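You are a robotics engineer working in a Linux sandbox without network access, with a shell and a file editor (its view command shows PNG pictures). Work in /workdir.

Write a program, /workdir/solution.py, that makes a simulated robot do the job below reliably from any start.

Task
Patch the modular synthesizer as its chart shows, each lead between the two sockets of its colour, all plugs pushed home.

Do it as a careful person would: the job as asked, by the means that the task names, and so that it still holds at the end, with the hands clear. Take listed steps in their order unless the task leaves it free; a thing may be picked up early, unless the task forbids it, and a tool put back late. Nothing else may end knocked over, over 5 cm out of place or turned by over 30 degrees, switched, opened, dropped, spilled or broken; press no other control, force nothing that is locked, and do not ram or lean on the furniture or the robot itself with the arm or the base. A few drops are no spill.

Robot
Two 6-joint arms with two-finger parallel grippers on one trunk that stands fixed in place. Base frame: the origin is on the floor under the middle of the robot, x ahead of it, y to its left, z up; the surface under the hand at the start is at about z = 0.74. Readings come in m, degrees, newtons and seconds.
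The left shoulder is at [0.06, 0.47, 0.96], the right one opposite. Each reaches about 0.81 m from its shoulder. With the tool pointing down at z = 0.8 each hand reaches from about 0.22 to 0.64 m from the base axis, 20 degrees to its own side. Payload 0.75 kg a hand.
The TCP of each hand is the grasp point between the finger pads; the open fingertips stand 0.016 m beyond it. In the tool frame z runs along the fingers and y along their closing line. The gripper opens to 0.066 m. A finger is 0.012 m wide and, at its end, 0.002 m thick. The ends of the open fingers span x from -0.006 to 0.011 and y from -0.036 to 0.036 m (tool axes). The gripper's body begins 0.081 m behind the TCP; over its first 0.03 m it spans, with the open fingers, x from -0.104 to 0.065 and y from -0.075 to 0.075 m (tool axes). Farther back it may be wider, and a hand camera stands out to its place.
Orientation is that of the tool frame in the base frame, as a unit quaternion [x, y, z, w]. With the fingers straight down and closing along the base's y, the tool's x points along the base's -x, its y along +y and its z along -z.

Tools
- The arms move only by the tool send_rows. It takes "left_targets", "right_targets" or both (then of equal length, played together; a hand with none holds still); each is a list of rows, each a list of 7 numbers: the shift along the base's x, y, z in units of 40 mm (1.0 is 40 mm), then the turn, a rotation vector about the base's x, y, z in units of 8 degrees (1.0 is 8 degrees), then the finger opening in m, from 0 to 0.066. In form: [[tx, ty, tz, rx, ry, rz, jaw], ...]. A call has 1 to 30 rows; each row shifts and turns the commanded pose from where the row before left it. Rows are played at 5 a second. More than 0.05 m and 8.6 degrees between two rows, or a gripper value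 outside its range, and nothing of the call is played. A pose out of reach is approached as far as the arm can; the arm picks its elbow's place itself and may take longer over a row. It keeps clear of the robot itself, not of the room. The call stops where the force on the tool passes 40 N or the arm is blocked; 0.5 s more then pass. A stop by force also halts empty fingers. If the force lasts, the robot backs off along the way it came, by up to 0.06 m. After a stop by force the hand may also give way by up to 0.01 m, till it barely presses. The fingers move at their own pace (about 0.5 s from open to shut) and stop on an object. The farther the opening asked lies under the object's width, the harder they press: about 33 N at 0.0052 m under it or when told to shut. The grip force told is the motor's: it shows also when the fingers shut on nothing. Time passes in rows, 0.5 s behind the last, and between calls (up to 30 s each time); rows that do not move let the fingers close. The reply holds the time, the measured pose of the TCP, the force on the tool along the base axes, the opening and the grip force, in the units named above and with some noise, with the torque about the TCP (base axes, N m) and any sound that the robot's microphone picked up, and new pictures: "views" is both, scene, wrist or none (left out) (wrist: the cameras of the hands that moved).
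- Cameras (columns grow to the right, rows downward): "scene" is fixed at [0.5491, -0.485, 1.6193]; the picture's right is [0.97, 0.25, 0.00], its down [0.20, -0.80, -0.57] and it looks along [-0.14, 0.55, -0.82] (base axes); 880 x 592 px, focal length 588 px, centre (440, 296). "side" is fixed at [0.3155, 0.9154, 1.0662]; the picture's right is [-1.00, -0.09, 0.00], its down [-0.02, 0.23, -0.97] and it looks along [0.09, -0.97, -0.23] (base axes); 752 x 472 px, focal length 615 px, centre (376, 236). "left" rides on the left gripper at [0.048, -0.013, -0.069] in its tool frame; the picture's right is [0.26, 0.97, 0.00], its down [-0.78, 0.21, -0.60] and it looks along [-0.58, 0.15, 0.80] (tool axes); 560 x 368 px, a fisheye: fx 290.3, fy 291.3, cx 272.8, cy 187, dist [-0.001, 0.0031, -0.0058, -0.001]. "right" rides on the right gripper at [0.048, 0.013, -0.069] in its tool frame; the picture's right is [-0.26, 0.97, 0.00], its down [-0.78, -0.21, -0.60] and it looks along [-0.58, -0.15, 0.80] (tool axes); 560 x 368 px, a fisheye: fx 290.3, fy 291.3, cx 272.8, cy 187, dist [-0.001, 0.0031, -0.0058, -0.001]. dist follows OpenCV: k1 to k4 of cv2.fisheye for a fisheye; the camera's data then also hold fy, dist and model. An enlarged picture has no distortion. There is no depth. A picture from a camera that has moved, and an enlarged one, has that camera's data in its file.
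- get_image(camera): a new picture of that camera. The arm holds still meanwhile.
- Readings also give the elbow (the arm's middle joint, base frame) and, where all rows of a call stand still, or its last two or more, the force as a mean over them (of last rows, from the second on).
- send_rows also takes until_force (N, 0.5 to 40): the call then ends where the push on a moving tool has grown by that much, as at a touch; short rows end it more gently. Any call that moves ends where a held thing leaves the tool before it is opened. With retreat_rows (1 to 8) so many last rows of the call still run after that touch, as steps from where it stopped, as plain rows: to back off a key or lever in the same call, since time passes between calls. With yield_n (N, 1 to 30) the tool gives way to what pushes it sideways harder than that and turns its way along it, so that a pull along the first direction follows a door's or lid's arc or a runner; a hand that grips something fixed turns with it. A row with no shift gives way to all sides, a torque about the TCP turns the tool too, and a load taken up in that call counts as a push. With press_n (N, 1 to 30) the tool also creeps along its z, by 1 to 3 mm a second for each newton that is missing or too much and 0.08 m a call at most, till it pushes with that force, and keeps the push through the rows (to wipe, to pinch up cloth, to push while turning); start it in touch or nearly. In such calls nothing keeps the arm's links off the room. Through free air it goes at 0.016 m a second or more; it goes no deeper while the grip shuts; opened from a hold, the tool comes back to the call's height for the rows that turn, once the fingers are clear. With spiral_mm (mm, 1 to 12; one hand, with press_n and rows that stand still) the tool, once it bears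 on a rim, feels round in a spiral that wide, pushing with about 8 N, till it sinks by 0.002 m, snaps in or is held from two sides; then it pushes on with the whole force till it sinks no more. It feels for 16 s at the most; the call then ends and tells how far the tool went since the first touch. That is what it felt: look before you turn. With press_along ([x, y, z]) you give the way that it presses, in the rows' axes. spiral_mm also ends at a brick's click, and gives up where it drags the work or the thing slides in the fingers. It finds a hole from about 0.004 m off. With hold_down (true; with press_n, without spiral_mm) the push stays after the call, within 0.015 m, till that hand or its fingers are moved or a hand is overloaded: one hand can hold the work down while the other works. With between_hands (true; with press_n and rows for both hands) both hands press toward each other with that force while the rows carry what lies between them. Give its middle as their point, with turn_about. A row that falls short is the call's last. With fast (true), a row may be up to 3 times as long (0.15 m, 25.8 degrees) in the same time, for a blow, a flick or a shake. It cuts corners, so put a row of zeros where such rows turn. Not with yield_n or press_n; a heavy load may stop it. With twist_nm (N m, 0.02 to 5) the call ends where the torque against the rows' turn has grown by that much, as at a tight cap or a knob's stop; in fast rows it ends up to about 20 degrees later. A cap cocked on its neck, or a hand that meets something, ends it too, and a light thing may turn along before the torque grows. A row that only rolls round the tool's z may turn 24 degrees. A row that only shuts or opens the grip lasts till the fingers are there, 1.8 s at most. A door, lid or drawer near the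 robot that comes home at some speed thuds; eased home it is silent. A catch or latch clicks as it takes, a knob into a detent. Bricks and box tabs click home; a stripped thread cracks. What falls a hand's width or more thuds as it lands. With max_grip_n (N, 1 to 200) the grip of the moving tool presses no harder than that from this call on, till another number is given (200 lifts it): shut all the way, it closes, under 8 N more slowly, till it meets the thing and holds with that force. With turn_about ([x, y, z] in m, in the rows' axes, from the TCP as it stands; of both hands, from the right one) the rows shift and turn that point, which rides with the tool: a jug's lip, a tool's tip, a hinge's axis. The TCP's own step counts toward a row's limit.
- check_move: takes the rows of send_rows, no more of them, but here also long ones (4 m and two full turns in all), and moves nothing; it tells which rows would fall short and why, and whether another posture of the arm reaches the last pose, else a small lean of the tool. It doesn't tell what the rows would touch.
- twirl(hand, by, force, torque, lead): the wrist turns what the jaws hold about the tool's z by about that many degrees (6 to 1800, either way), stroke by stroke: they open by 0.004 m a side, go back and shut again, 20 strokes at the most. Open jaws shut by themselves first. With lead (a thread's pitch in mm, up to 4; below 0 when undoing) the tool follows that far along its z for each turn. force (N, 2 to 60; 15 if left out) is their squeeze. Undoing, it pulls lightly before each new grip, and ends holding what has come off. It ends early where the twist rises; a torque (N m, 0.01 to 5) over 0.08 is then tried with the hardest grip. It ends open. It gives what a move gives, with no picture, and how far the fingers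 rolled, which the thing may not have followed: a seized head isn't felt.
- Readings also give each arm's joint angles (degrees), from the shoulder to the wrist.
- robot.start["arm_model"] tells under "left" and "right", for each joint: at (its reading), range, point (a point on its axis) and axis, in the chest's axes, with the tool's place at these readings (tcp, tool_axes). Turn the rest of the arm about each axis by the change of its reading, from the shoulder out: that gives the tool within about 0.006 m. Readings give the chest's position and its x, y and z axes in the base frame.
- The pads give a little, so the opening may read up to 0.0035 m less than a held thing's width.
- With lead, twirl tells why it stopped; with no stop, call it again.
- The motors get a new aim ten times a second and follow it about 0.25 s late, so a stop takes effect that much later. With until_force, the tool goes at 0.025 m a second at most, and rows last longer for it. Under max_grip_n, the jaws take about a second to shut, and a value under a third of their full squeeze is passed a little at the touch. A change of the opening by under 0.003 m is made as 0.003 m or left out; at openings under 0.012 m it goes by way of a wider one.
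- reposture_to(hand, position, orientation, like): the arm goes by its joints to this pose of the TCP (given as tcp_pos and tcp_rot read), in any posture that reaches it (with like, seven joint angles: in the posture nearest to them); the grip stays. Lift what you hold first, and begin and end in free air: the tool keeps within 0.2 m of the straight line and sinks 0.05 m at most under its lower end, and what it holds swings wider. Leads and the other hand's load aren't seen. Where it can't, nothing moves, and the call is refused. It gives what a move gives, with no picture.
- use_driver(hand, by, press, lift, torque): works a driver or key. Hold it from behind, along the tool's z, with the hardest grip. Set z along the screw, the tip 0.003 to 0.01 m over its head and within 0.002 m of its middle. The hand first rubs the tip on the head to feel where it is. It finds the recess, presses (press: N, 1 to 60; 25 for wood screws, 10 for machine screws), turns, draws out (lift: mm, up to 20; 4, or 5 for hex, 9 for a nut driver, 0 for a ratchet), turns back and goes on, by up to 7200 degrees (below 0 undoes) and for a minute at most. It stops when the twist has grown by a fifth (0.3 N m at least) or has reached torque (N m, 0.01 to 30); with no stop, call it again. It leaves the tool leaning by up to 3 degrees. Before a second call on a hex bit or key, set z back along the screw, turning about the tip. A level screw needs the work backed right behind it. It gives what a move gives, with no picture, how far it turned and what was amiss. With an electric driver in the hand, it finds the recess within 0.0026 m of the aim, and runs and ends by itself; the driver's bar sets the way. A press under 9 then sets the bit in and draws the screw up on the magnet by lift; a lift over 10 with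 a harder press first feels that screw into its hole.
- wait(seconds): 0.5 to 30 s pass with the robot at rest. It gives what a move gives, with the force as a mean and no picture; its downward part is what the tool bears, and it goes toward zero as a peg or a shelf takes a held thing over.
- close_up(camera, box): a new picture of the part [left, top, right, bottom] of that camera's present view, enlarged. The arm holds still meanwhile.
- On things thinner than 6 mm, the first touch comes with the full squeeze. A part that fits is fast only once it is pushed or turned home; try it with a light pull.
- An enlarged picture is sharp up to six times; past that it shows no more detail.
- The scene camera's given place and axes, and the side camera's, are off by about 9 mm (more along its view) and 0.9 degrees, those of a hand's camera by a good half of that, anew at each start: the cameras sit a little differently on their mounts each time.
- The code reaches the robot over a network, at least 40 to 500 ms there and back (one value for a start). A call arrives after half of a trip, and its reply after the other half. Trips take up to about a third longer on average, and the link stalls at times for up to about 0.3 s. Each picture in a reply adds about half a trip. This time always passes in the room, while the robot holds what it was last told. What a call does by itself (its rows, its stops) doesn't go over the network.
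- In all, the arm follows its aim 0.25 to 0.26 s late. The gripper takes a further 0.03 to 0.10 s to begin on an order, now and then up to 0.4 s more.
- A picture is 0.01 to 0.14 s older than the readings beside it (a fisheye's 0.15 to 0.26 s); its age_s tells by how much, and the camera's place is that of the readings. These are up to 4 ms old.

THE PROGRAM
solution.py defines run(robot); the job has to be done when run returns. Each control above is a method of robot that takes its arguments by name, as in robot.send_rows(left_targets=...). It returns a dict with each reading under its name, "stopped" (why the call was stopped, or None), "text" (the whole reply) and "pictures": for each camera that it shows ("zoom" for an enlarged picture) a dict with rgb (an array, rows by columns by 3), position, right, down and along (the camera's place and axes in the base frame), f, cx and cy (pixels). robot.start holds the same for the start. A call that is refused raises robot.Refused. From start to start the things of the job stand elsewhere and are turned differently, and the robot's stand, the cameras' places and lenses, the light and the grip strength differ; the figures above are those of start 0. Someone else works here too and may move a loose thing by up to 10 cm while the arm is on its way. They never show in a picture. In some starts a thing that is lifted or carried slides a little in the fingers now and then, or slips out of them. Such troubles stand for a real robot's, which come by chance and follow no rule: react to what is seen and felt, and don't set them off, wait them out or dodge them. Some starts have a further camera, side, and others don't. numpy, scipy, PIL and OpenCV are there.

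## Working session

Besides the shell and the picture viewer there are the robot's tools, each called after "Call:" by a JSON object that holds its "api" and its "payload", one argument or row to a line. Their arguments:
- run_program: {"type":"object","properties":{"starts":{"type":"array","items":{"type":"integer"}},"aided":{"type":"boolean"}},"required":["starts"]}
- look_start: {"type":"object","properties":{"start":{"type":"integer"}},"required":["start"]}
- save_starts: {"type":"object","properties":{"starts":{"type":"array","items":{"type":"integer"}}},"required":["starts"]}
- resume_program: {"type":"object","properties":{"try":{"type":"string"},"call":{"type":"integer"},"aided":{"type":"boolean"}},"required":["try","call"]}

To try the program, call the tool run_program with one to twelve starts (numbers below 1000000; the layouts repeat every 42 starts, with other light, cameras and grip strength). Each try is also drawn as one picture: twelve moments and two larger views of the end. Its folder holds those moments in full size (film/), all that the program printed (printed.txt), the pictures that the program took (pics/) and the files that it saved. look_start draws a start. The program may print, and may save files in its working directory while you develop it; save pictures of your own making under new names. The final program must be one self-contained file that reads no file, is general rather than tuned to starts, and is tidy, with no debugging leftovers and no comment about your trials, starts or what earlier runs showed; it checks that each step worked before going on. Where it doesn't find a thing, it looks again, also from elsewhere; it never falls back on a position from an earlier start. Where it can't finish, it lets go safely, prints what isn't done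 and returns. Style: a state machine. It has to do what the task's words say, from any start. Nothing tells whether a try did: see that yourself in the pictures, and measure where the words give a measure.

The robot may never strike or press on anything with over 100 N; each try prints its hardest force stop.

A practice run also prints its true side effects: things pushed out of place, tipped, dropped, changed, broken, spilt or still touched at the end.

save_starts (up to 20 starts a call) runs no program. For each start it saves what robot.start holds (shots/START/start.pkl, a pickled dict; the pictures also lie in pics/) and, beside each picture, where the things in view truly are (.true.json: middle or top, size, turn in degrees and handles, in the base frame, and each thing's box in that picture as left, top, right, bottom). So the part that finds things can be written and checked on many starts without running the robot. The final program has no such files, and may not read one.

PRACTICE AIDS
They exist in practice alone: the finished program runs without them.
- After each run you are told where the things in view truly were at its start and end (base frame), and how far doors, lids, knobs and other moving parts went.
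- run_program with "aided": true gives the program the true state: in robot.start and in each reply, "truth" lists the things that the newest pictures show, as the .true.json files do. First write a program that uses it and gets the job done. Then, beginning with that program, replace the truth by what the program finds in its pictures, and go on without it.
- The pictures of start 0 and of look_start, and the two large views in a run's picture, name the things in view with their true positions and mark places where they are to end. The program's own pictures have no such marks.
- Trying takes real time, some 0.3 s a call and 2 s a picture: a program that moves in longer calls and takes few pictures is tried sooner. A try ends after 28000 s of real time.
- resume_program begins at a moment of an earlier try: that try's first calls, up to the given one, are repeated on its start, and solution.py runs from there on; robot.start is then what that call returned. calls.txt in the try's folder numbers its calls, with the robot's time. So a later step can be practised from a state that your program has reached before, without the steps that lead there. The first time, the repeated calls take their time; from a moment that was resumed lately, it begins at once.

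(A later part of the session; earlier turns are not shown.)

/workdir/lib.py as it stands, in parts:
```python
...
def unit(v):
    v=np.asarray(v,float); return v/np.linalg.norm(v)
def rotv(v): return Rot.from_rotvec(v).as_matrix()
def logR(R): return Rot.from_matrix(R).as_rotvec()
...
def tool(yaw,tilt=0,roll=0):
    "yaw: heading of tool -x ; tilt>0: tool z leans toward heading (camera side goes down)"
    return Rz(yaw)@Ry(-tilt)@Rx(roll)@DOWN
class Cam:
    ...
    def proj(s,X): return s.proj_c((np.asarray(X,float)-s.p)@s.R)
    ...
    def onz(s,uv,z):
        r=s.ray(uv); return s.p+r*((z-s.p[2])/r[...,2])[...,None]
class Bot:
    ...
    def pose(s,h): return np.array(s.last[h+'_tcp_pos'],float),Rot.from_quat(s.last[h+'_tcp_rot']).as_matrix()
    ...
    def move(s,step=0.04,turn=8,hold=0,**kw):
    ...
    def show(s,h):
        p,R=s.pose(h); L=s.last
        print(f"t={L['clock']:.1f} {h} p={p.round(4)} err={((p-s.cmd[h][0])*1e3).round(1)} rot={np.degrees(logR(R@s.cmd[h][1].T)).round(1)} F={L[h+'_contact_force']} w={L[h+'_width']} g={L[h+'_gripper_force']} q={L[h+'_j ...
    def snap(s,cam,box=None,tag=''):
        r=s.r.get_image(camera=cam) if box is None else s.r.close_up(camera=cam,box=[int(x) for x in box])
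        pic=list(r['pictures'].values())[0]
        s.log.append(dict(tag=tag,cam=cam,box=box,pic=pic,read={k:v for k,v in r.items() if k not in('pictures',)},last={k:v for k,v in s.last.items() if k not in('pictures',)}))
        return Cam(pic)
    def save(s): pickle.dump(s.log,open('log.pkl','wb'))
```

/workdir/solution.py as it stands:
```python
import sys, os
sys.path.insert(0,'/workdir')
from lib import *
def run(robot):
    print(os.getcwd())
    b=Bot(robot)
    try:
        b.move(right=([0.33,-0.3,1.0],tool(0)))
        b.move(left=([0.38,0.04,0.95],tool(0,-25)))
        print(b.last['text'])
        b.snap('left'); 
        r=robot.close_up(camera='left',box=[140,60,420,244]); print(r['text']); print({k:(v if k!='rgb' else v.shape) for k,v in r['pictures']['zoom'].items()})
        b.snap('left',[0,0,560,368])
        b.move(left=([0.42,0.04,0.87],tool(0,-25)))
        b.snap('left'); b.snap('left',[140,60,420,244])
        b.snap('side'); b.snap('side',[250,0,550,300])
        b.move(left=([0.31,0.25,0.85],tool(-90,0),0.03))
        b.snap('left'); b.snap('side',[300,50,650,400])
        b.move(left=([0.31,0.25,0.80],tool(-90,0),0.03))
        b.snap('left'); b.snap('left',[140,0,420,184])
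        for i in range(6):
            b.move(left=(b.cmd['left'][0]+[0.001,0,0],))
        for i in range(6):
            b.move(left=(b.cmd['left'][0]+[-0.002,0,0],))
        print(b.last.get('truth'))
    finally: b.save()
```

Call:
{"api": "run_program", "payload": {
  "starts": [0],
  "aided": true
}}

```text
start 0: the program ran to its end; ended at 20 s after 28 calls; force stops 0; side effects: none; picture: runs/003_start0/film.png
truly, at the start (base frame, m): red synthesizer lead middle [0.281, 0.341, 0.743]; red synthesizer plug middle [0.272, 0.24, 0.747], turned 42.0 degrees; red synthesizer plug middle [0.312, 0.244, 0.747], turned 159.0 degrees; yellow synthesizer lead middle [0.265, -0.291, 0.743]; yellow synthesizer plug middle [0.253, -0.19, 0.747], turned 121.0 degrees; yellow synthesizer plug middle [0.293, -0.193, 0.747], turned 51.0 degrees; blue synthesizer lead middle [0.392, 0.373, 0.743]; blue synthesizer plug middle [0.359, 0.276, 0.747], turned 27.0 degrees; blue synthesizer plug middle [0.398, 0.271, 0.747], turned 144.0 degrees; white synthesizer lead middle [0.434, -0.294, 0.743]; white synthesizer plug middle [0.406, -0.196, 0.747], turned 131.0 degrees; white synthesizer plug middle [0.446, -0.193, 0.747], turned 60.0 degrees; purple synthesizer lead middle [0.454, 0.357, 0.743]; purple synthesizer plug middle [0.446, 0.255, 0.747], turned 42.0 degrees; purple synthesizer plug middle [0.486, 0.26, 0.747], turned 159.0 degrees; orange synthesizer lead middle [0.517, -0.295, 0.743]
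truly, at the end (base frame, m): red synthesizer lead middle [0.281, 0.341, 0.743]; red synthesizer plug middle [0.272, 0.24, 0.747], turned 42.0 degrees; red synthesizer plug middle [0.312, 0.244, 0.747], turned 159.0 degrees; yellow synthesizer lead middle [0.265, -0.291, 0.743]; yellow synthesizer plug middle [0.253, -0.19, 0.747], turned 121.0 degrees; yellow synthesizer plug middle [0.293, -0.193, 0.747], turned 51.0 degrees; blue synthesizer lead middle [0.392, 0.373, 0.743]; blue synthesizer plug middle [0.359, 0.276, 0.747], turned 27.0 degrees; blue synthesizer plug middle [0.398, 0.271, 0.747], turned 144.0 degrees; white synthesizer lead middle [0.434, -0.294, 0.743]; white synthesizer plug middle [0.406, -0.196, 0.747], turned 131.0 degrees; white synthesizer plug middle [0.446, -0.193, 0.747], turned 60.0 degrees; purple synthesizer lead middle [0.454, 0.357, 0.743]; purple synthesizer plug middle [0.446, 0.255, 0.747], turned 42.0 degrees; purple synthesizer plug middle [0.486, 0.26, 0.747], turned 159.0 degrees; orange synthesizer lead middle [0.517, -0.295, 0.743]
 {'name': 'red synthesizer plug', 'centre': [0.272, 0.24, 0.747], 'size': [0.014, 0.014, 0.07], 'yaw': 42.0, 'tilt': 90, 'foot_top_z': [0.74, 0.754]}, {'name': 'red synthesizer plug', 'centre': [0.312, 0.244, 0.747], 'size': [0.014, 0.014, 0.07], 'yaw': 159.0, 'tilt': 90, 'foot_top_z': [0.74, 0.754]}, {'name': 'yellow synthesizer lead', 'centre': [0.265, -0.291, 0.743], 'corners': [[0.244, -0.342, 0.742], [0.276, -0.344, 0.742], [0.29, -0.226, 0.747], [0.251, -0.223, 0.747]], 'top_z': 0.747}, {'name': 'yellow synthesizer plug', 'centre': [0.253, -0.19, 0.747], 'size': [0.014, 0.014, 0.07], 'yaw': 121.0, 'tilt': 90, 'foot_top_z': [0.74, 0.754]}, {'name': 'yellow synthesizer plug', 'centre': [0.293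, -0.193, 0.747], 'size': [0.014, 0.014, 0.07], 'yaw': 51.0, 'tilt': 90, 'foot_top_z': [0.74, 0.754]}, {'name': 'blue synthesizer lead', 'centre': [0.392, 0.373, 0.743], 'corners': [[0.363, 0.309, 0.747], [0.403, 0.304, 0.747], [0.416, 0.422, 0.742], [0.384, 0.426, 0.742]], 'top_z': 0.747}, {'name': 'blue synthesizer plug', 'centre': [0.359, 0.276, 0.747], 'size': [0.014, 0.014, 0.07], 'yaw': 27.0, 'tilt': 90, 'foot_top_z': [0.74, 0.754]}, {'name': 'blue synthesizer plug', 'centre': [0.398, 0.271, 0.747], 'size': [0.014, 0.014, 0.07], 'yaw': 144.0, 'tilt': 90, 'foot_top_z': [0.74, 0.754]}, {'name': 'white synthesizer lead', 'centre': [0.434, -0.294, 0.743], 'corners': [[0.409, -0.229, 0.747], [0.422, -0.347, 0.742], [0.454, -0.344, 0.742], [0.449, -0.226, 0.747]], 'top_z': 0.747}, {'name': 'white synthesizer plug', 'centre': [0.406, -0.196, 0.747], 'size': [0.014, 0.014, 0.07], 'yaw': 131.0, 'tilt': 90, 'foot_top_z': [0.74, 0.754]}, {'name': 'white synthesizer plug', 'centre': [0.446, -0.193, 0.747], 'size': [0.014, 0.014, 0.07], 'yaw': 60.0, 'tilt': 90, 'foot_top_z': [0.74, 0.754]}, {'name': 'purple synthesizer lead', 'centre': [0.454, 0.357, 0.743], 'corners': [[0.432, 0.407, 0.742], [0.442, 0.288, 0.747], [0.482, 0.293, 0.747], [0.463, 0.411, 0.742]], 'top_z': 0.747}, {'name': 'purple synthesizer plug', 'centre': [0.446, 0.255, 0.747], 'size': [0.014, 0.014, 0.07], 'yaw': 42.0, 'tilt': 90, 'foot_top_z': [0.74, 0.754]}, {'name': 'purple synthesizer plug', 'centre': [0.486, 0.26, 0.747], 'size': [0.014, 0.014, 0.07], 'yaw': 159.0, 'tilt': 90, 'foot_top_z': [0.74, 0.754]}, {'name': 'orange synthesizer lead', 'centre': [0.517, -0.295, 0.743], 'corners': [[0.487, -0.34, 0.742], [0.518, -0.349, 0.742], [0.556, -0.237, 0.747], [0.517, -0.225, 0.747]], 'top_z': 0.747}]
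```

```bash
cd /workdir; ls runs/003_start0 runs/003_start0/pics; cut -c1-400 runs/003_start0/printed.txt | grep -v "^\[{" ; cat runs/003_start0/calls.txt | cut -c1-150 | head -20
```

```text
runs/003_start0:
calls.txt
film
film.png
log.pkl
pics
printed.txt
solution.py

runs/003_start0/pics:
000_left.json
000_left.png
000_right.json
000_right.png
000_scene.json
000_scene.png
000_side.json
000_side.png
003_left.json
003_left.png
004_zoom.json
004_zoom.png
005_zoom.json
005_zoom.png
008_left.json
008_left.png
009_zoom.json
009_zoom.png
010_side.json
010_side.png
011_zoom.json
011_zoom.png
013_left.json
013_left.png
014_zoom.json
014_zoom.png
016_left.json
016_left.png
017_zoom.json
017_zoom.png
/workdir/runs/003_start0
t=2.2 right p=[ 0.33   -0.3013  1.0025] err=[ 0.  -1.3  2.5] rot=[ 0.2  0.8 -0.3] F=[8.4, 4.5, 2.0] w=0.0659 g=0.1 q=[31.6, -6.2, 0.0, 108.2, 0.6, 78.6, 31.8]
t=4.5 left p=[0.379  0.0522 0.9535] err=[-1.  12.2  3.5] rot=[ 0.7 -1.3  0.4] F=[-8.2, 8.6, -0.3] w=0.0659 g=0.0 q=[46.4, 59.2, 0.0, 16.5, 19.2, 120.0, 54.3]
clock: 4.5
left_tcp_pos: [0.379, 0.0522, 0.9535]
left_tcp_rot: [-0.005, 0.979, 0.005, -0.205]
left_contact_force: [-8.2, 8.6, -0.3]
left_ft_torque: [-0.04, -0.19, 0.08]
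left_width: 0.0659
left_gripper_force: 0.0
left_joint angles: [46.4, 59.2, 0.0, 16.5, 19.2, 120.0, 54.3]
left_elbow: [0.2591, 0.261, 1.062]
left hand out of reach, approached as far as the arm can: row 8 (row 8: the arm is stretched; short by 0.012 m and 1.0 degrees)
right_tcp_pos: [0.3298, -0.3013, 1.0023]
right_tcp_rot: [0.003, 1.0, 0.002, -0.006]
right_contact_force: [8.4, 4.7, 2.3]
right_ft_torque: [-0.13, 0.22, -0.01]
right_width: 0.0659
right_gripper_force: 0.1
right_joint angles: [31.6, -6.3, 0.0, 108.3, 0.6, 78.4, 31.8]
right_elbow: [0.082, -0.4559, 1.2651]
left joints allow a turn about the tool's z of: [230.0, -120.0]
chest position: [0.0, 0.0001, 0.9598]
chest axes: [[1.0, 0.0, 0.0], [0.0, 1.0, 0.0], [0.0, 0.0, 1.0]]
1.71 times; it has an f, cx and cy of its own
{'position': array([0.3626, 0.0384, 1.0362]), 'right': array([-0.2406,  0.9639,  0.1141]), 'down': array([0.9483, 0.2084, 0.2391]), 'along': array([ 0.2067,  0.1657, -0.9643]), 'f': 495.6, 'cx': 262.6, 'cy': 353.6, 'age_s': 0.228, 'rgb': (560, 560, 3)}
t=5.8 left p=[0.3949 0.0537 0.9192] err=[-25.1  13.7  49.2] rot=[ 0.3 -1.3  0.5] F=[-2.2, 2.4, 1.8] w=0.0659 g=0.0 q=[45.1, 62.7, 0.0, 16.2, 18.5, 117.1, 51.8]
t=9.4 left p=[0.2835 0.2632 0.8989] err=[-26.5  13.2  48.9] rot=[-1.1  1.3  0.1] F=[6.8, -6.1, -0.7] w=0.03 g=0.2 q=[41.7, -1.2, 0.0, 124.0, 1.9, 57.4, -49.2]
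t=10.6 left p=[0.2841 0.263  0.8549] err=[-25.9  13.   54.9] rot=[-1.9  0.4  0.2] F=[1.3, -0.9, 4.2] w=0.03 g=0.1 q=[41.7, 3.7, 0.0, 128.3, 2.2, 47.1, -49.7]
t=11.7 left p=[0.2837 0.2634 0.8537] err=[-27.3  13.4  53.7] rot=[-1.8  0.5 -0. ] F=[-1.5, 0.3, 2.9] w=0.03 g=0.1 q=[41.7, 3.9, 0.0, 128.4, 2.2, 47.0, -49.8]
t=12.4 left p=[0.2832 0.2636 0.8524] err=[-28.8  13.6  52.4] rot=[-1.6  0.6 -0. ] F=[-3.0, 1.8, 2.4] w=0.03 g=0.1 q=[41.7, 4.1, 0.0, 128.4, 2.2, 47.0, -49.9]
t=13.3 left p=[0.2841 0.2642 0.8524] err=[-28.9  14.2  52.4] rot=[-1.6  0.6 -0. ] F=[-2.0, 2.3, 0.8] w=0.03 g=0.0 q=[41.5, 4.2, 0.0, 128.4, 2.2, 47.0, -50.0]
t=14.1 left p=[0.2846 0.2653 0.8518] err=[-29.4  15.3  51.8] rot=[-1.5  0.8  0.2] F=[-6.4, 4.3, 1.0] w=0.03 g=0.1 q=[41.3, 4.3, 0.0, 128.4, 2.2, 47.0, -50.2]
t=14.8 left p=[0.2853 0.266  0.8513] err=[-29.7  16.   51.3] rot=[-1.5  0.8  0.2] F=[-6.8, 5.5, 0.3] w=0.03 g=0.0 q=[41.1, 4.4, 0.0, 128.3, 2.2, 47.0, -50.4]
t=15.6 left p=[0.2858 0.266  0.8514] err=[-30.2  16.   51.4] rot=[-1.4  0.9  0.1] F=[-7.4, 4.6, 0.0] w=0.03 g=0.0 q=[41.1, 4.5, 0.0, 128.2, 2.2, 47.1, -50.4]
t=16.4 left p=[0.2859 0.2659 0.8515] err=[-28.1  15.9  51.5] rot=[-1.5  0.8  0.2] F=[-2.8, 2.6, 2.2] w=0.03 g=0.1 q=[41.1, 4.5, 0.0, 128.2, 2.2, 47.1, -50.4]
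t=17.2 left p=[0.2859 0.2652 0.8513] err=[-26.1  15.2  51.3] rot=[-1.5  0.8 -0. ] F=[2.6, -0.9, 1.8] w=0.03 g=0.0 q=[41.2, 4.5, 0.0, 128.2, 2.2, 47.0, -50.4]
t=18.0 left p=[0.2837 0.2643 0.8505] err=[-26.3  14.3  50.5] rot=[-1.4  0.9 -0. ] F=[6.0, -4.7, 0.2] w=0.03 g=0.0 q=[41.5, 4.5, 0.0, 128.4, 2.2, 46.9, -50.1]
t=18.8 left p=[0.281  0.2654 0.8491] err=[-27.   15.4  49.1] rot=[-1.2  1.1 -0. ] F=[7.0, -7.5, -3.0] w=0.03 g=0.0 q=[41.7, 4.5, 0.0, 128.8, 2.2, 46.8, -49.9]
t=19.6 left p=[0.2797 0.2645 0.849 ] err=[-26.3  14.5  49. ] rot=[-1.2  1.2 -0. ] F=[7.8, -7.3, -3.9] w=0.03 g=0.0 q=[42.0, 4.5, 0.0, 128.9, 2.2, 46.8, -49.6]
t=20.4 left p=[0.2778 0.2647 0.849 ] err=[-26.2  14.7  49. ] rot=[-1.1  1.1 -0. ] F=[8.0, -7.3, -2.6] w=0.03 g=0.0 q=[42.2, 4.3, 0.0, 129.1, 2.2, 46.8, -49.4]
1 2.2 s send_rows
2 4.5 s send_rows
3 4.5 s get_image
4 4.7 s close_up
5 4.8 s close_up
6 5.8 s send_rows
7 5.9 s get_image
8 6.0 s close_up
9 6.2 s get_image
10 6.3 s close_up
11 9.4 s send_rows
12 9.5 s get_image
13 9.6 s close_up
14 10.6 s send_rows
15 10.7 s get_image
16 10.8 s close_up
17 11.7 s send_rows
18 12.4 s send_rows
19 13.3 s send_rows
20 14.1 s send_rows
```

```bash
cd /workdir; cat > mont.py <<'EOF'
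import sys,cv2,numpy as np,glob
def mont(ims,cols,w=560,h=None,labels=None):
    out=[]
    h=h or max(int(round(i.shape[0]*w/i.shape[1])) for i in ims)
    for k,im in enumerate(ims):
        s=min(w/im.shape[1],h/im.shape[0]); r=cv2.resize(im,None,fx=s,fy=s,interpolation=cv2.INTER_AREA if s<1 else cv2.INTER_CUBIC)[:h,:w]
        c=np.zeros((h,w,3),np.uint8); c[:r.shape[0],:r.shape[1]]=r
        if labels: cv2.putText(c,str(labels[k]),(5,16),0,0.5,(0,255,255),1)
        out.append(c)
    while len(out)%cols: out.append(np.zeros_like(out[0]))
    return np.vstack([np.hstack(out[i:i+cols]) for i in range(0,len(out),cols)])
def bright(im,g=0.7): return (255*(im/255.)**g).astype(np.uint8)
if __name__=='__main__':
    d=sys.argv[1]; cols=int(sys.argv[2]); w=int(sys.argv[3])
    if not d.startswith('runs'): d=sorted(glob.glob(f'runs/{d}*'))[-1]
    fs=[f for n in sys.argv[4:] for f in sorted(glob.glob(f'{d}/pics/{n}*.png'))] if len(sys.argv)>4 else [f for f in sorted(glob.glob(f'{d}/pics/*.png')) if '/000_' not in f]
    cv2.imwrite('v/m.png',mont([bright(cv2.imread(f)) for f in fs],cols,w,labels=[f.split('/')[-1] for f in fs]))
EOF
python3 mont.py 003 3 560 003 004 005 009 010 011 014 016 017
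```

```text
(no output)
```

View /workdir/v/m.png

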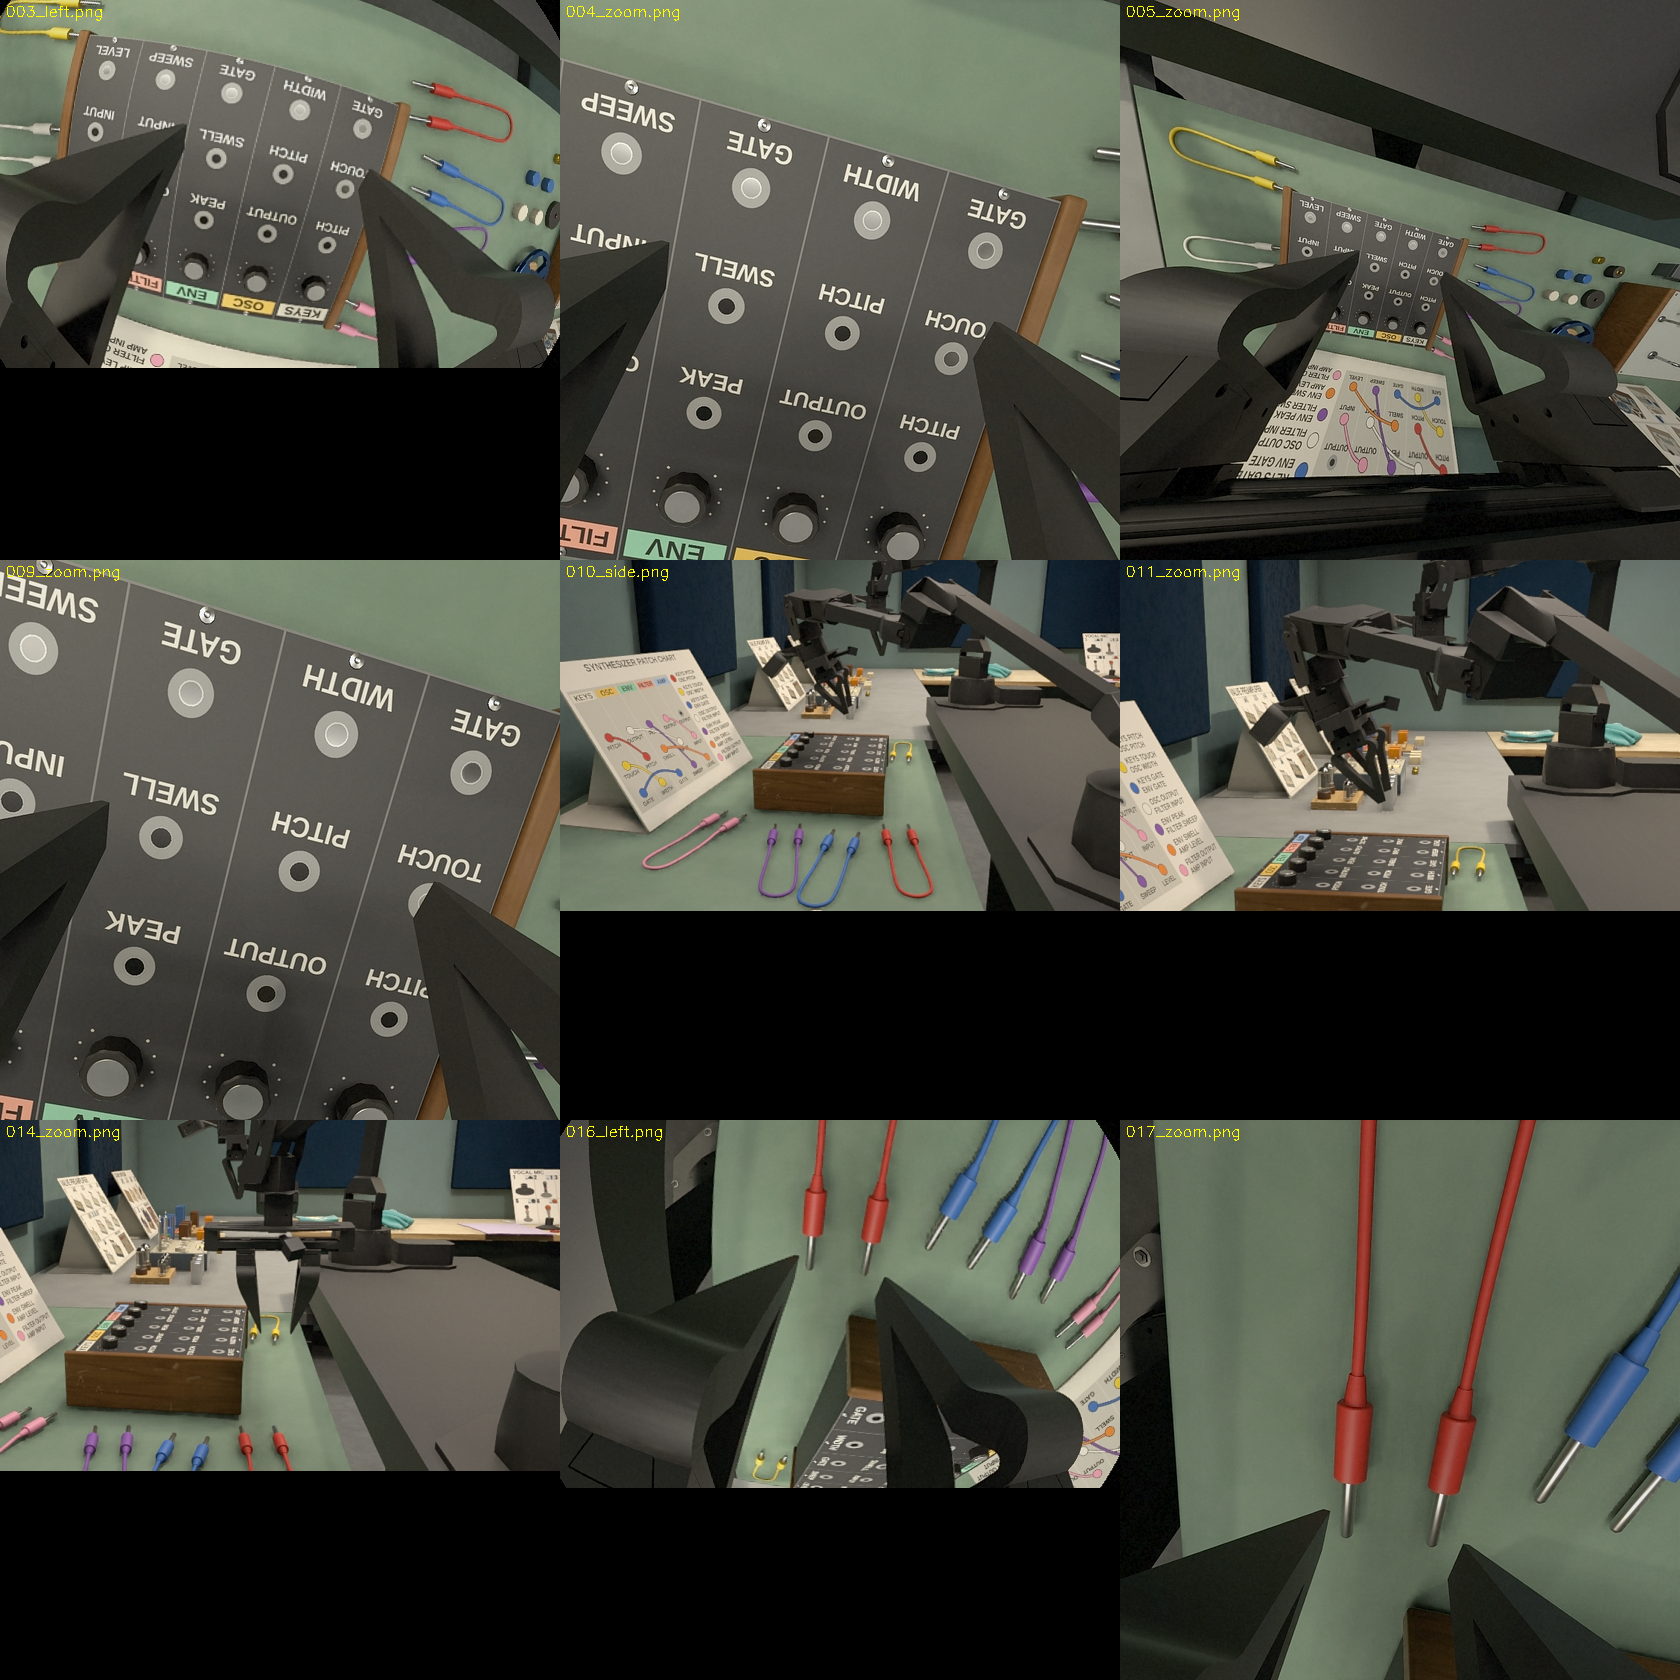

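```bash
cd /workdir; cat >> lib.py <<'EOF'

class Kin:
    "closed-form kinematics of the six-joint arm, from the start's arm model"
    def __init__(s,start,h):
        m=start['arm_model'][h]; keep=[0,1,3,4,5,6]
        c=np.array(start['chest position'],float)
        s.q0=np.radians(np.array(m['at'])[keep]); s.lim=np.radians(np.array(m['range'])[keep])
        s.pt=np.array(m['point'])[keep]+c; s.ax=np.array([unit(a) for a in np.array(m['axis'])[keep]])
        s.p0=np.array(m['tcp'])+c; u,_,vt=np.linalg.svd(np.array(m['tool_axes']).T); s.R0=u@vt
    def fk(s,q,full=False):
        R=np.eye(3); t=np.zeros(3); P=[];A=[]
        for i in range(6):
            P.append(R@s.pt[i]+t); A.append(R@s.ax[i])
            Ri=rotv(s.ax[i]*(q[i]-s.q0[i])); t=t+R@(s.pt[i]-Ri@s.pt[i]); R=R@Ri
        p=R@s.p0+t; R=R@s.R0
        if not full: return p,R
        P=np.array(P);A=np.array(A)
        return p,R,np.vstack([np.cross(A,p-P).T,A.T]),P
    def ik(s,p,R,q):
        q=np.array(q,float)
        for _ in range(60):
            p1,R1,J,_=s.fk(q,True); e=np.r_[p-p1,logR(R@R1.T)*0.2]; J=J*np.array([1,1,1,.2,.2,.2])[:,None]
            if np.linalg.norm(e)<1e-5: break
            dq=np.linalg.solve(J.T@J+1e-5*np.eye(6),J.T@e); q=q+dq*min(1,0.3/np.abs(dq).max())
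        return q,np.linalg.norm(e)
def joints(r,h): return np.radians(np.array(r[h+'_joint angles'])[[0,1,3,4,5,6]])
EOF
cat > t1.py <<'EOF'
from lib import *
np.set_printoptions(suppress=True,precision=4,linewidth=150)
st=pickle.load(open('shots/0/start.pkl','rb'))
for h in('left','right'):
    k=Kin(st,h); p,R,J,P=k.fk(np.zeros(6),True); print(h,p,R,P,J[3:].T,sep='\n')
L=pickle.load(open('runs/003_start0/log.pkl','rb'))
k=Kin(st,'left')
for e in L:
    r=e['last']; p,R=k.fk(joints(r,'left')); Rm=Rot.from_quat(r['left_tcp_rot']).as_matrix()
    print(p-r['left_tcp_pos'],np.degrees(logR(R@Rm.T)), list(e['read'].keys())[:5])
    if e['cam']=='left':
        c=Cam(e['pic']); print('  cam in tool',Rm.T@(c.p-r['left_tcp_pos']),(Rm.T@c.R).T.ravel(),c.f,c.cx,c.cy,e['box'])
# panel
c1=Cam(L[0]['pic']); z=[e for e in L if e['box'] and e['cam']=='left']
c=Cam(z[1]['pic'])
uv=np.array([[33,88],[191,132],[336,174],[471,212],[161,277],[299,311],[134,406],[266,433],[389,459]])
for zz in (0.79,0.80,0.81):
    X=c.onz(uv,zz); print(zz,X[:4],np.linalg.norm(np.diff(X[:4],axis=0),axis=1),np.linalg.norm(X[1]-X[4]),np.linalg.norm(X[6]-X[4]),np.linalg.norm(np.diff(X[6:],axis=0),axis=1))
cs=Cam(st['pictures']['side'])
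for name,uv in dict(boxbl=(259,337),boxbr=(437,340)).items(): print(name,cs.onz(np.array(uv),0.74))
P=cs.onz(np.array((259,337)),0.74)
for dz in (0.05,0.06,0.07): print(dz,cs.proj(P+[0,0,dz]))
EOF
python3 t1.py
```

```text
left
[0.1195 0.4701 1.7595]
[[ 1.      0.0008 -0.0007]
 [-0.0008  1.      0.    ]
 [ 0.0007 -0.      1.    ]]
[[0.06   0.4701 0.9118]
 [0.06   0.4701 0.9598]
 [0.1196 0.4701 1.2598]
 [0.1196 0.4701 1.4598]
 [0.1196 0.4701 1.5598]
 [0.1196 0.4701 1.6645]]
[[ 0.      0.     -1.    ]
 [-0.      1.      0.    ]
 [-0.      1.      0.    ]
 [ 0.      0.     -1.    ]
 [ 0.0001  1.      0.    ]
 [-0.0001 -0.     -1.    ]]
right
[ 0.1193 -0.4699  1.7595]
[[ 1.     -0.0007 -0.0009]
 [ 0.0007  1.      0.    ]
 [ 0.0009 -0.      1.    ]]
[[ 0.06   -0.4699  0.9117]
 [ 0.06   -0.4699  0.9598]
 [ 0.1195 -0.4699  1.2598]
 [ 0.1195 -0.4699  1.4598]
 [ 0.1195 -0.4699  1.5598]
 [ 0.1194 -0.4698  1.6646]]
[[ 0.      0.      1.    ]
 [ 0.0001  1.      0.    ]
 [ 0.0001  1.     -0.    ]
 [-0.     -0.      1.    ]
 [ 0.      1.     -0.    ]
 [-0.0001  0.0001  1.    ]]
[ 0.0002  0.0003 -0.0001] [ 0.023  -0.0506 -0.0167] ['stopped', 'text', 'taken', 'truth']
  cam in tool [ 0.0483 -0.0127 -0.0692] [ 0.2548  0.967  -0.0005 -0.7752  0.2039 -0.5979 -0.578   0.1527  0.8016] 290.3 272.8 187.0 None
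[ 0.0002  0.0003 -0.0001] [ 0.023  -0.0506 -0.0167] ['stopped', 'text', '0.45 times; it has an f, cx and cy of its own', 'truth']
  cam in tool [ 0.0484 -0.0127 -0.0693] [ 0.2547  0.967  -0.0005 -0.7752  0.2039 -0.5979 -0.5781  0.1526  0.8016] 130.6 279.8 279.8 [0, 0, 560, 368]
[0.0004 0.0001 0.    ] [ 0.0155 -0.0595 -0.0088] ['stopped', 'text', 'taken', 'truth']
  cam in tool [ 0.0482 -0.0128 -0.0692] [ 0.2554  0.9668 -0.0013 -0.7757  0.2041 -0.5972 -0.5771  0.1535  0.8021] 290.3 272.8 187.0 None
[0.0004 0.0001 0.    ] [ 0.0155 -0.0595 -0.0088] ['stopped', 'text', '1.71 times; it has an f, cx and cy of its own', 'truth']
  cam in tool [ 0.0482 -0.0128 -0.0692] [ 0.2554  0.9668 -0.0012 -0.7757  0.2042 -0.5971 -0.5771  0.1535  0.8021] 495.6 262.6 353.6 [140, 60, 420, 244]
[0.0004 0.0001 0.    ] [ 0.0155 -0.0595 -0.0088] ['stopped', 'text', 'taken', 'truth']
[0.0004 0.0001 0.    ] [ 0.0155 -0.0595 -0.0088] ['stopped', 'text', '1.57 times; it has an f, cx and cy of its own', 'truth']
[ 0.0003 -0.0002 -0.0001] [ 0.0195 -0.0844  0.0942] ['stopped', 'text', 'taken', 'truth']
  cam in tool [ 0.0478 -0.0132 -0.0695] [ 0.2556  0.9668 -0.0014 -0.776   0.2043 -0.5968 -0.5767  0.1536  0.8024] 290.3 272.8 187.0 None
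[ 0.0003 -0.0002 -0.0001] [ 0.0195 -0.0844  0.0942] ['stopped', 'text', '1.35 times; it has an f, cx and cy of its own', 'truth']
[-0.0002 -0.0001  0.0001] [ 0.0033 -0.0141 -0.0282] ['stopped', 'text', 'taken', 'truth']
  cam in tool [ 0.0479 -0.0132 -0.0694] [ 0.2552  0.9669 -0.0007 -0.7763  0.2045 -0.5962 -0.5763  0.1527  0.8028] 290.3 272.8 187.0 None
[-0.0002 -0.0001  0.0001] [ 0.0033 -0.0141 -0.0282] ['stopped', 'text', '1.55 times; it has an f, cx and cy of its own', 'truth']
  cam in tool [ 0.0479 -0.0132 -0.0693] [ 0.2552  0.9669 -0.0006 -0.7763  0.2046 -0.5962 -0.5763  0.1526  0.8029] 448.7 262.2 470.6 [140, 0, 420, 184]
0.79 [[ 0.3433 -0.0336  0.79  ]
 [ 0.3428  0.0261  0.79  ]
 [ 0.343   0.0868  0.79  ]
 [ 0.3427  0.149   0.79  ]] [0.0598 0.0607 0.0621] 0.058229651847673675 0.058171014985423534 [0.0607 0.0619]
0.8 [[ 0.3449 -0.0301  0.8   ]
 [ 0.3445  0.0268  0.8   ]
 [ 0.3446  0.0846  0.8   ]
 [ 0.3444  0.1438  0.8   ]] [0.0569 0.0578 0.0592] 0.055481673940751895 0.0554258042735111 [0.0578 0.059 ]
0.81 [[ 0.3466 -0.0266  0.81  ]
 [ 0.3462  0.0275  0.81  ]
 [ 0.3463  0.0824  0.81  ]
 [ 0.3461  0.1387  0.81  ]] [0.0541 0.055  0.0563] 0.05273369603383006 0.05268059356159871 [0.055 0.056]
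boxbl [0.5442 0.1487 0.74  ]
boxbr [0.3026 0.1376 0.74  ]
0.05 [257.3755 302.1982]
0.06 [257.0452 295.1216]
0.07 [256.7131 288.0055]
```

```bash
cd /workdir; cat >> lib.py <<'EOF'
def _go(s,tol=0.0015,n=3,**kw):
    T={h:kw[h] for h in('left','right') if h in kw}
    s.move(**kw)
    for _ in range(n):
        C={}
        for h,t in T.items():
            p,R=s.pose(h)
            if np.linalg.norm(p-t[0])>tol or np.linalg.norm(logR(t[1]@R.T))>0.015: C[h]=(s.cmd[h][0]+t[0]-p,t[1]@R.T@s.cmd[h][1])
        if not C: break
        s.move(**C)
Bot.go=_go
def _grip(s,h,j,**kw):
    s.last=s.r.send_rows(**{h+'_targets':[[0]*6+[j]]*2},**kw); s.jaw[h]=j; s.show(h)
Bot.grip=_grip
def plugs(r,c): return [(t['centre'],t['tilt']) for t in r.get('truth',[]) if t['name'].startswith(c) and 'plug' in t['name']]
EOF
cat > solution.py <<'EOF'
import sys, os
sys.path.insert(0,'/workdir')
from lib import *
A=np.array
def run(robot):
    b=Bot(robot)
    def look(c):
        b.snap('side',[150,0,650,460]); print('   truth',plugs(b.log[-1]['read'],c))
    try:
        b.move(right=([0.33,-0.3,1.0],tool(0)))
        R=tool(-84)
        b.go(left=(A([0.312,0.248,0.80]),R,0.032))
        b.snap('left')
        b.go(left=(A([0.312,0.248,0.765]),R,0.032))
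        b.snap('left',[140,60,420,300])
        b.move(left=(b.cmd['left'][0]-[0,0,0.012],),step=0.004,until_force=6)
        b.snap('left',[140,60,420,300])
        b.grip('left',0.0)
        b.snap('left',[140,60,420,300])
        b.move(left=(A([0.34,0.25,0.85]),R)); look('red')
        b.move(left=(A([0.34,0.25,0.95]),R)); look('red')
        b.move(left=(A([0.34,0.25,1.07]),R)); look('red')
        robot.wait(seconds=2); look('red')
        b.move(left=(A([0.36,0.22,1.07]),tool(-84,60))); robot.wait(seconds=2); look('red')
        b.snap('left')
        b.move(left=(A([0.34,0.28,1.0]),tool(-84,-30))); robot.wait(seconds=2); look('red')
        b.snap('scene')
    finally: b.save()
EOF
```

```text
(no output)
```

Call:
{"api": "run_program", "payload": {
  "starts": [0],
  "aided": true
}}

```text
start 0: the program ran to its end; ended at 29 s after 27 calls; force stops 0; side effects: sy red b is still touched; picture: runs/004_start0/film.png
truly, at the start (base frame, m): red synthesizer lead middle [0.281, 0.341, 0.743]; red synthesizer plug middle [0.272, 0.24, 0.747], turned 42.0 degrees; red synthesizer plug middle [0.312, 0.244, 0.747], turned 159.0 degrees; yellow synthesizer lead middle [0.265, -0.291, 0.743]; yellow synthesizer plug middle [0.253, -0.19, 0.747], turned 121.0 degrees; yellow synthesizer plug middle [0.293, -0.193, 0.747], turned 51.0 degrees; blue synthesizer lead middle [0.392, 0.373, 0.743]; blue synthesizer plug middle [0.359, 0.276, 0.747], turned 27.0 degrees; blue synthesizer plug middle [0.398, 0.271, 0.747], turned 144.0 degrees; white synthesizer lead middle [0.434, -0.294, 0.743]; white synthesizer plug middle [0.406, -0.196, 0.747], turned 131.0 degrees; white synthesizer plug middle [0.446, -0.193, 0.747], turned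 60.0 degrees; purple synthesizer lead middle [0.454, 0.357, 0.743]; purple synthesizer plug middle [0.446, 0.255, 0.747], turned 42.0 degrees; purple synthesizer plug middle [0.486, 0.26, 0.747], turned 159.0 degrees; orange synthesizer lead middle [0.517, -0.295, 0.743]
truly, at the end (base frame, m): red synthesizer lead middle [0.343, 0.382, 0.926]; red synthesizer plug middle [0.314, 0.39, 0.775], turned 143.0 degrees; red synthesizer plug middle [0.339, 0.279, 0.989], turned -81.0 degrees; yellow synthesizer lead middle [0.265, -0.291, 0.743]; yellow synthesizer plug middle [0.253, -0.19, 0.747], turned 121.0 degrees; yellow synthesizer plug middle [0.293, -0.193, 0.747], turned 51.0 degrees; blue synthesizer lead middle [0.392, 0.373, 0.743]; blue synthesizer plug middle [0.359, 0.276, 0.747], turned 27.0 degrees; blue synthesizer plug middle [0.398, 0.271, 0.747], turned 144.0 degrees; white synthesizer lead middle [0.434, -0.294, 0.743]; white synthesizer plug middle [0.406, -0.196, 0.747], turned 131.0 degrees; white synthesizer plug middle [0.446, -0.193, 0.747], turned 60.0 degrees; purple synthesizer lead middle [0.454, 0.357, 0.743]; purple synthesizer plug middle [0.446, 0.255, 0.747], turned 42.0 degrees; purple synthesizer plug middle [0.486, 0.26, 0.747], turned 159.0 degrees; orange synthesizer lead middle [0.517, -0.295, 0.743]
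t=2.2 right p=[ 0.33   -0.3013  1.0025] err=[ 0.  -1.3  2.5] rot=[ 0.2  0.8 -0.3] F=[8.4, 4.5, 2.0] w=0.0659 g=0.1 q=[31.6, -6.2, 0.0, 108.2, 0.6, 78.6, 31.8]
t=5.0 left p=[0.3115 0.2485 0.8061] err=[-0.5  0.5  6.1] rot=[-0.6  0.5  0.2] F=[1.9, -1.6, 4.4] w=0.032 g=0.0 q=[40.8, 15.8, 0.0, 123.4, 1.3, 40.9, -44.1]
t=5.8 left p=[0.3123 0.2481 0.799 ] err=[-0.2  0.6  5.1] rot=[-1.   0.6  0.3] F=[2.7, -0.7, 4.7] w=0.032 g=0.0 q=[41.1, 16.8, 0.0, 123.5, 0.4, 39.5, -43.1]
t=6.7 left p=[0.3116 0.2479 0.7712] err=[-0.4 -0.1  6.2] rot=[-0.6  0.5  0. ] F=[1.3, -1.4, 3.8] w=0.032 g=0.1 q=[40.9, 21.4, 0.0, 123.9, 1.4, 34.8, -44.3]
t=7.5 left p=[0.3126 0.2486 0.7644] err=[0.2 0.5 5.6] rot=[-0.9  0.7  0.3] F=[1.5, -1.2, 4.0] w=0.032 g=0.1 q=[41.1, 22.6, 0.0, 123.9, 0.6, 33.5, -43.2]
STOP stopped in row 4 (left hand): the force on the tool changed by as much as was asked; the commanded pose now lies on the row's line, as far along as the tool got
t=9.2 left p=[0.312  0.2489 0.7558] err=[0. 0. 0.] rot=[0. 0. 0.] F=[-1.1, 0.3, 2.0] w=0.032 g=0.2 q=[41.1, 24.0, 0.0, 123.9, 0.4, 32.1, -43.0]
t=10.6 left p=[0.3116 0.2488 0.7558] err=[-0.4 -0.1  0. ] rot=[ 0.1 -0.1 -0. ] F=[-0.9, 0.5, 0.5] w=0.0125 g=32.9 q=[41.2, 24.0, 0.0, 123.9, 0.3, 32.2, -42.9]
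t=11.9 left p=[0.3357 0.2508 0.8415] err=[-4.3  0.8 -8.5] rot=[0.7 1.3 0.4] F=[-2.2, 0.2, -6.9] w=0.0125 g=33.5 q=[38.4, 13.9, 0.0, 116.8, 0.3, 50.7, -45.4]
   truth [([0.267, 0.239, 0.747], 90), ([0.335, 0.246, 0.833], 89)]
t=13.2 left p=[0.3384 0.2489 0.9397] err=[ -1.6  -1.1 -10.3] rot=[0.7 1.3 0.2] F=[-0.3, -0.8, -6.3] w=0.0125 g=32.8 q=[38.3, 4.6, 0.0, 107.9, 0.2, 68.9, -45.6]
   truth [([0.271, 0.253, 0.756], 66), ([0.338, 0.244, 0.931], 89)]
t=14.8 left p=[0.3429 0.2473 1.0602] err=[ 2.9 -2.7 -9.8] rot=[0.7 1.3 0.2] F=[-0.2, 0.0, -5.9] w=0.0125 g=32.9 q=[38.1, 1.1, 0.0, 88.7, 0.2, 91.8, -45.7]
   truth [([0.355, 0.353, 0.787], 3), ([0.342, 0.242, 1.052], 89)]
   truth [([0.301, 0.309, 0.785], 13), ([0.343, 0.242, 1.053], 90)]
t=19.8 left p=[0.3623 0.2177 1.0705] err=[ 2.3 -2.3  0.5] rot=[ 0.4  0.1 -0. ] F=[3.3, -1.0, 3.6] w=0.0125 g=33.0 q=[15.8, -9.2, 0.0, 117.5, 64.6, 62.5, -96.0]
   truth [([0.331, 0.264, 0.771], 27), ([0.365, 0.209, 1.07], 150)]
t=25.6 left p=[0.3396 0.2785 0.9996] err=[-0.4 -1.5 -0.4] rot=[-0.6  0.1 -0.6] F=[-9.4, 7.4, -4.0] w=0.0125 g=33.1 q=[45.0, 11.3, 0.0, 92.0, -18.4, 99.8, -39.1]
   truth [([0.314, 0.39, 0.775], 10), ([0.339, 0.279, 0.989], 61)]
```

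```bash
cd /workdir; d=$(ls -d runs/* | tail -1); cat $d/printed.txt | cut -c1-220; python3 mont.py $d 4 420
```

```text
t=2.2 right p=[ 0.33   -0.3013  1.0025] err=[ 0.  -1.3  2.5] rot=[ 0.2  0.8 -0.3] F=[8.4, 4.5, 2.0] w=0.0659 g=0.1 q=[31.6, -6.2, 0.0, 108.2, 0.6, 78.6, 31.8]
t=5.0 left p=[0.3115 0.2485 0.8061] err=[-0.5  0.5  6.1] rot=[-0.6  0.5  0.2] F=[1.9, -1.6, 4.4] w=0.032 g=0.0 q=[40.8, 15.8, 0.0, 123.4, 1.3, 40.9, -44.1]
t=5.8 left p=[0.3123 0.2481 0.799 ] err=[-0.2  0.6  5.1] rot=[-1.   0.6  0.3] F=[2.7, -0.7, 4.7] w=0.032 g=0.0 q=[41.1, 16.8, 0.0, 123.5, 0.4, 39.5, -43.1]
t=6.7 left p=[0.3116 0.2479 0.7712] err=[-0.4 -0.1  6.2] rot=[-0.6  0.5  0. ] F=[1.3, -1.4, 3.8] w=0.032 g=0.1 q=[40.9, 21.4, 0.0, 123.9, 1.4, 34.8, -44.3]
t=7.5 left p=[0.3126 0.2486 0.7644] err=[0.2 0.5 5.6] rot=[-0.9  0.7  0.3] F=[1.5, -1.2, 4.0] w=0.032 g=0.1 q=[41.1, 22.6, 0.0, 123.9, 0.6, 33.5, -43.2]
STOP stopped in row 4 (left hand): the force on the tool changed by as much as was asked; the commanded pose now lies on the row's line, as far along as the tool got
t=9.2 left p=[0.312  0.2489 0.7558] err=[0. 0. 0.] rot=[0. 0. 0.] F=[-1.1, 0.3, 2.0] w=0.032 g=0.2 q=[41.1, 24.0, 0.0, 123.9, 0.4, 32.1, -43.0]
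t=10.6 left p=[0.3116 0.2488 0.7558] err=[-0.4 -0.1  0. ] rot=[ 0.1 -0.1 -0. ] F=[-0.9, 0.5, 0.5] w=0.0125 g=32.9 q=[41.2, 24.0, 0.0, 123.9, 0.3, 32.2, -42.9]
t=11.9 left p=[0.3357 0.2508 0.8415] err=[-4.3  0.8 -8.5] rot=[0.7 1.3 0.4] F=[-2.2, 0.2, -6.9] w=0.0125 g=33.5 q=[38.4, 13.9, 0.0, 116.8, 0.3, 50.7, -45.4]
   truth [([0.267, 0.239, 0.747], 90), ([0.335, 0.246, 0.833], 89)]
t=13.2 left p=[0.3384 0.2489 0.9397] err=[ -1.6  -1.1 -10.3] rot=[0.7 1.3 0.2] F=[-0.3, -0.8, -6.3] w=0.0125 g=32.8 q=[38.3, 4.6, 0.0, 107.9, 0.2, 68.9, -45.6]
   truth [([0.271, 0.253, 0.756], 66), ([0.338, 0.244, 0.931], 89)]
t=14.8 left p=[0.3429 0.2473 1.0602] err=[ 2.9 -2.7 -9.8] rot=[0.7 1.3 0.2] F=[-0.2, 0.0, -5.9] w=0.0125 g=32.9 q=[38.1, 1.1, 0.0, 88.7, 0.2, 91.8, -45.7]
   truth [([0.355, 0.353, 0.787], 3), ([0.342, 0.242, 1.052], 89)]
   truth [([0.301, 0.309, 0.785], 13), ([0.343, 0.242, 1.053], 90)]
t=19.8 left p=[0.3623 0.2177 1.0705] err=[ 2.3 -2.3  0.5] rot=[ 0.4  0.1 -0. ] F=[3.3, -1.0, 3.6] w=0.0125 g=33.0 q=[15.8, -9.2, 0.0, 117.5, 64.6, 62.5, -96.0]
   truth [([0.331, 0.264, 0.771], 27), ([0.365, 0.209, 1.07], 150)]
t=25.6 left p=[0.3396 0.2785 0.9996] err=[-0.4 -1.5 -0.4] rot=[-0.6  0.1 -0.6] F=[-9.4, 7.4, -4.0] w=0.0125 g=33.1 q=[45.0, 11.3, 0.0, 92.0, -18.4, 99.8, -39.1]
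   truth [([0.314, 0.39, 0.775], 10), ([0.339, 0.279, 0.989], 61)]
```

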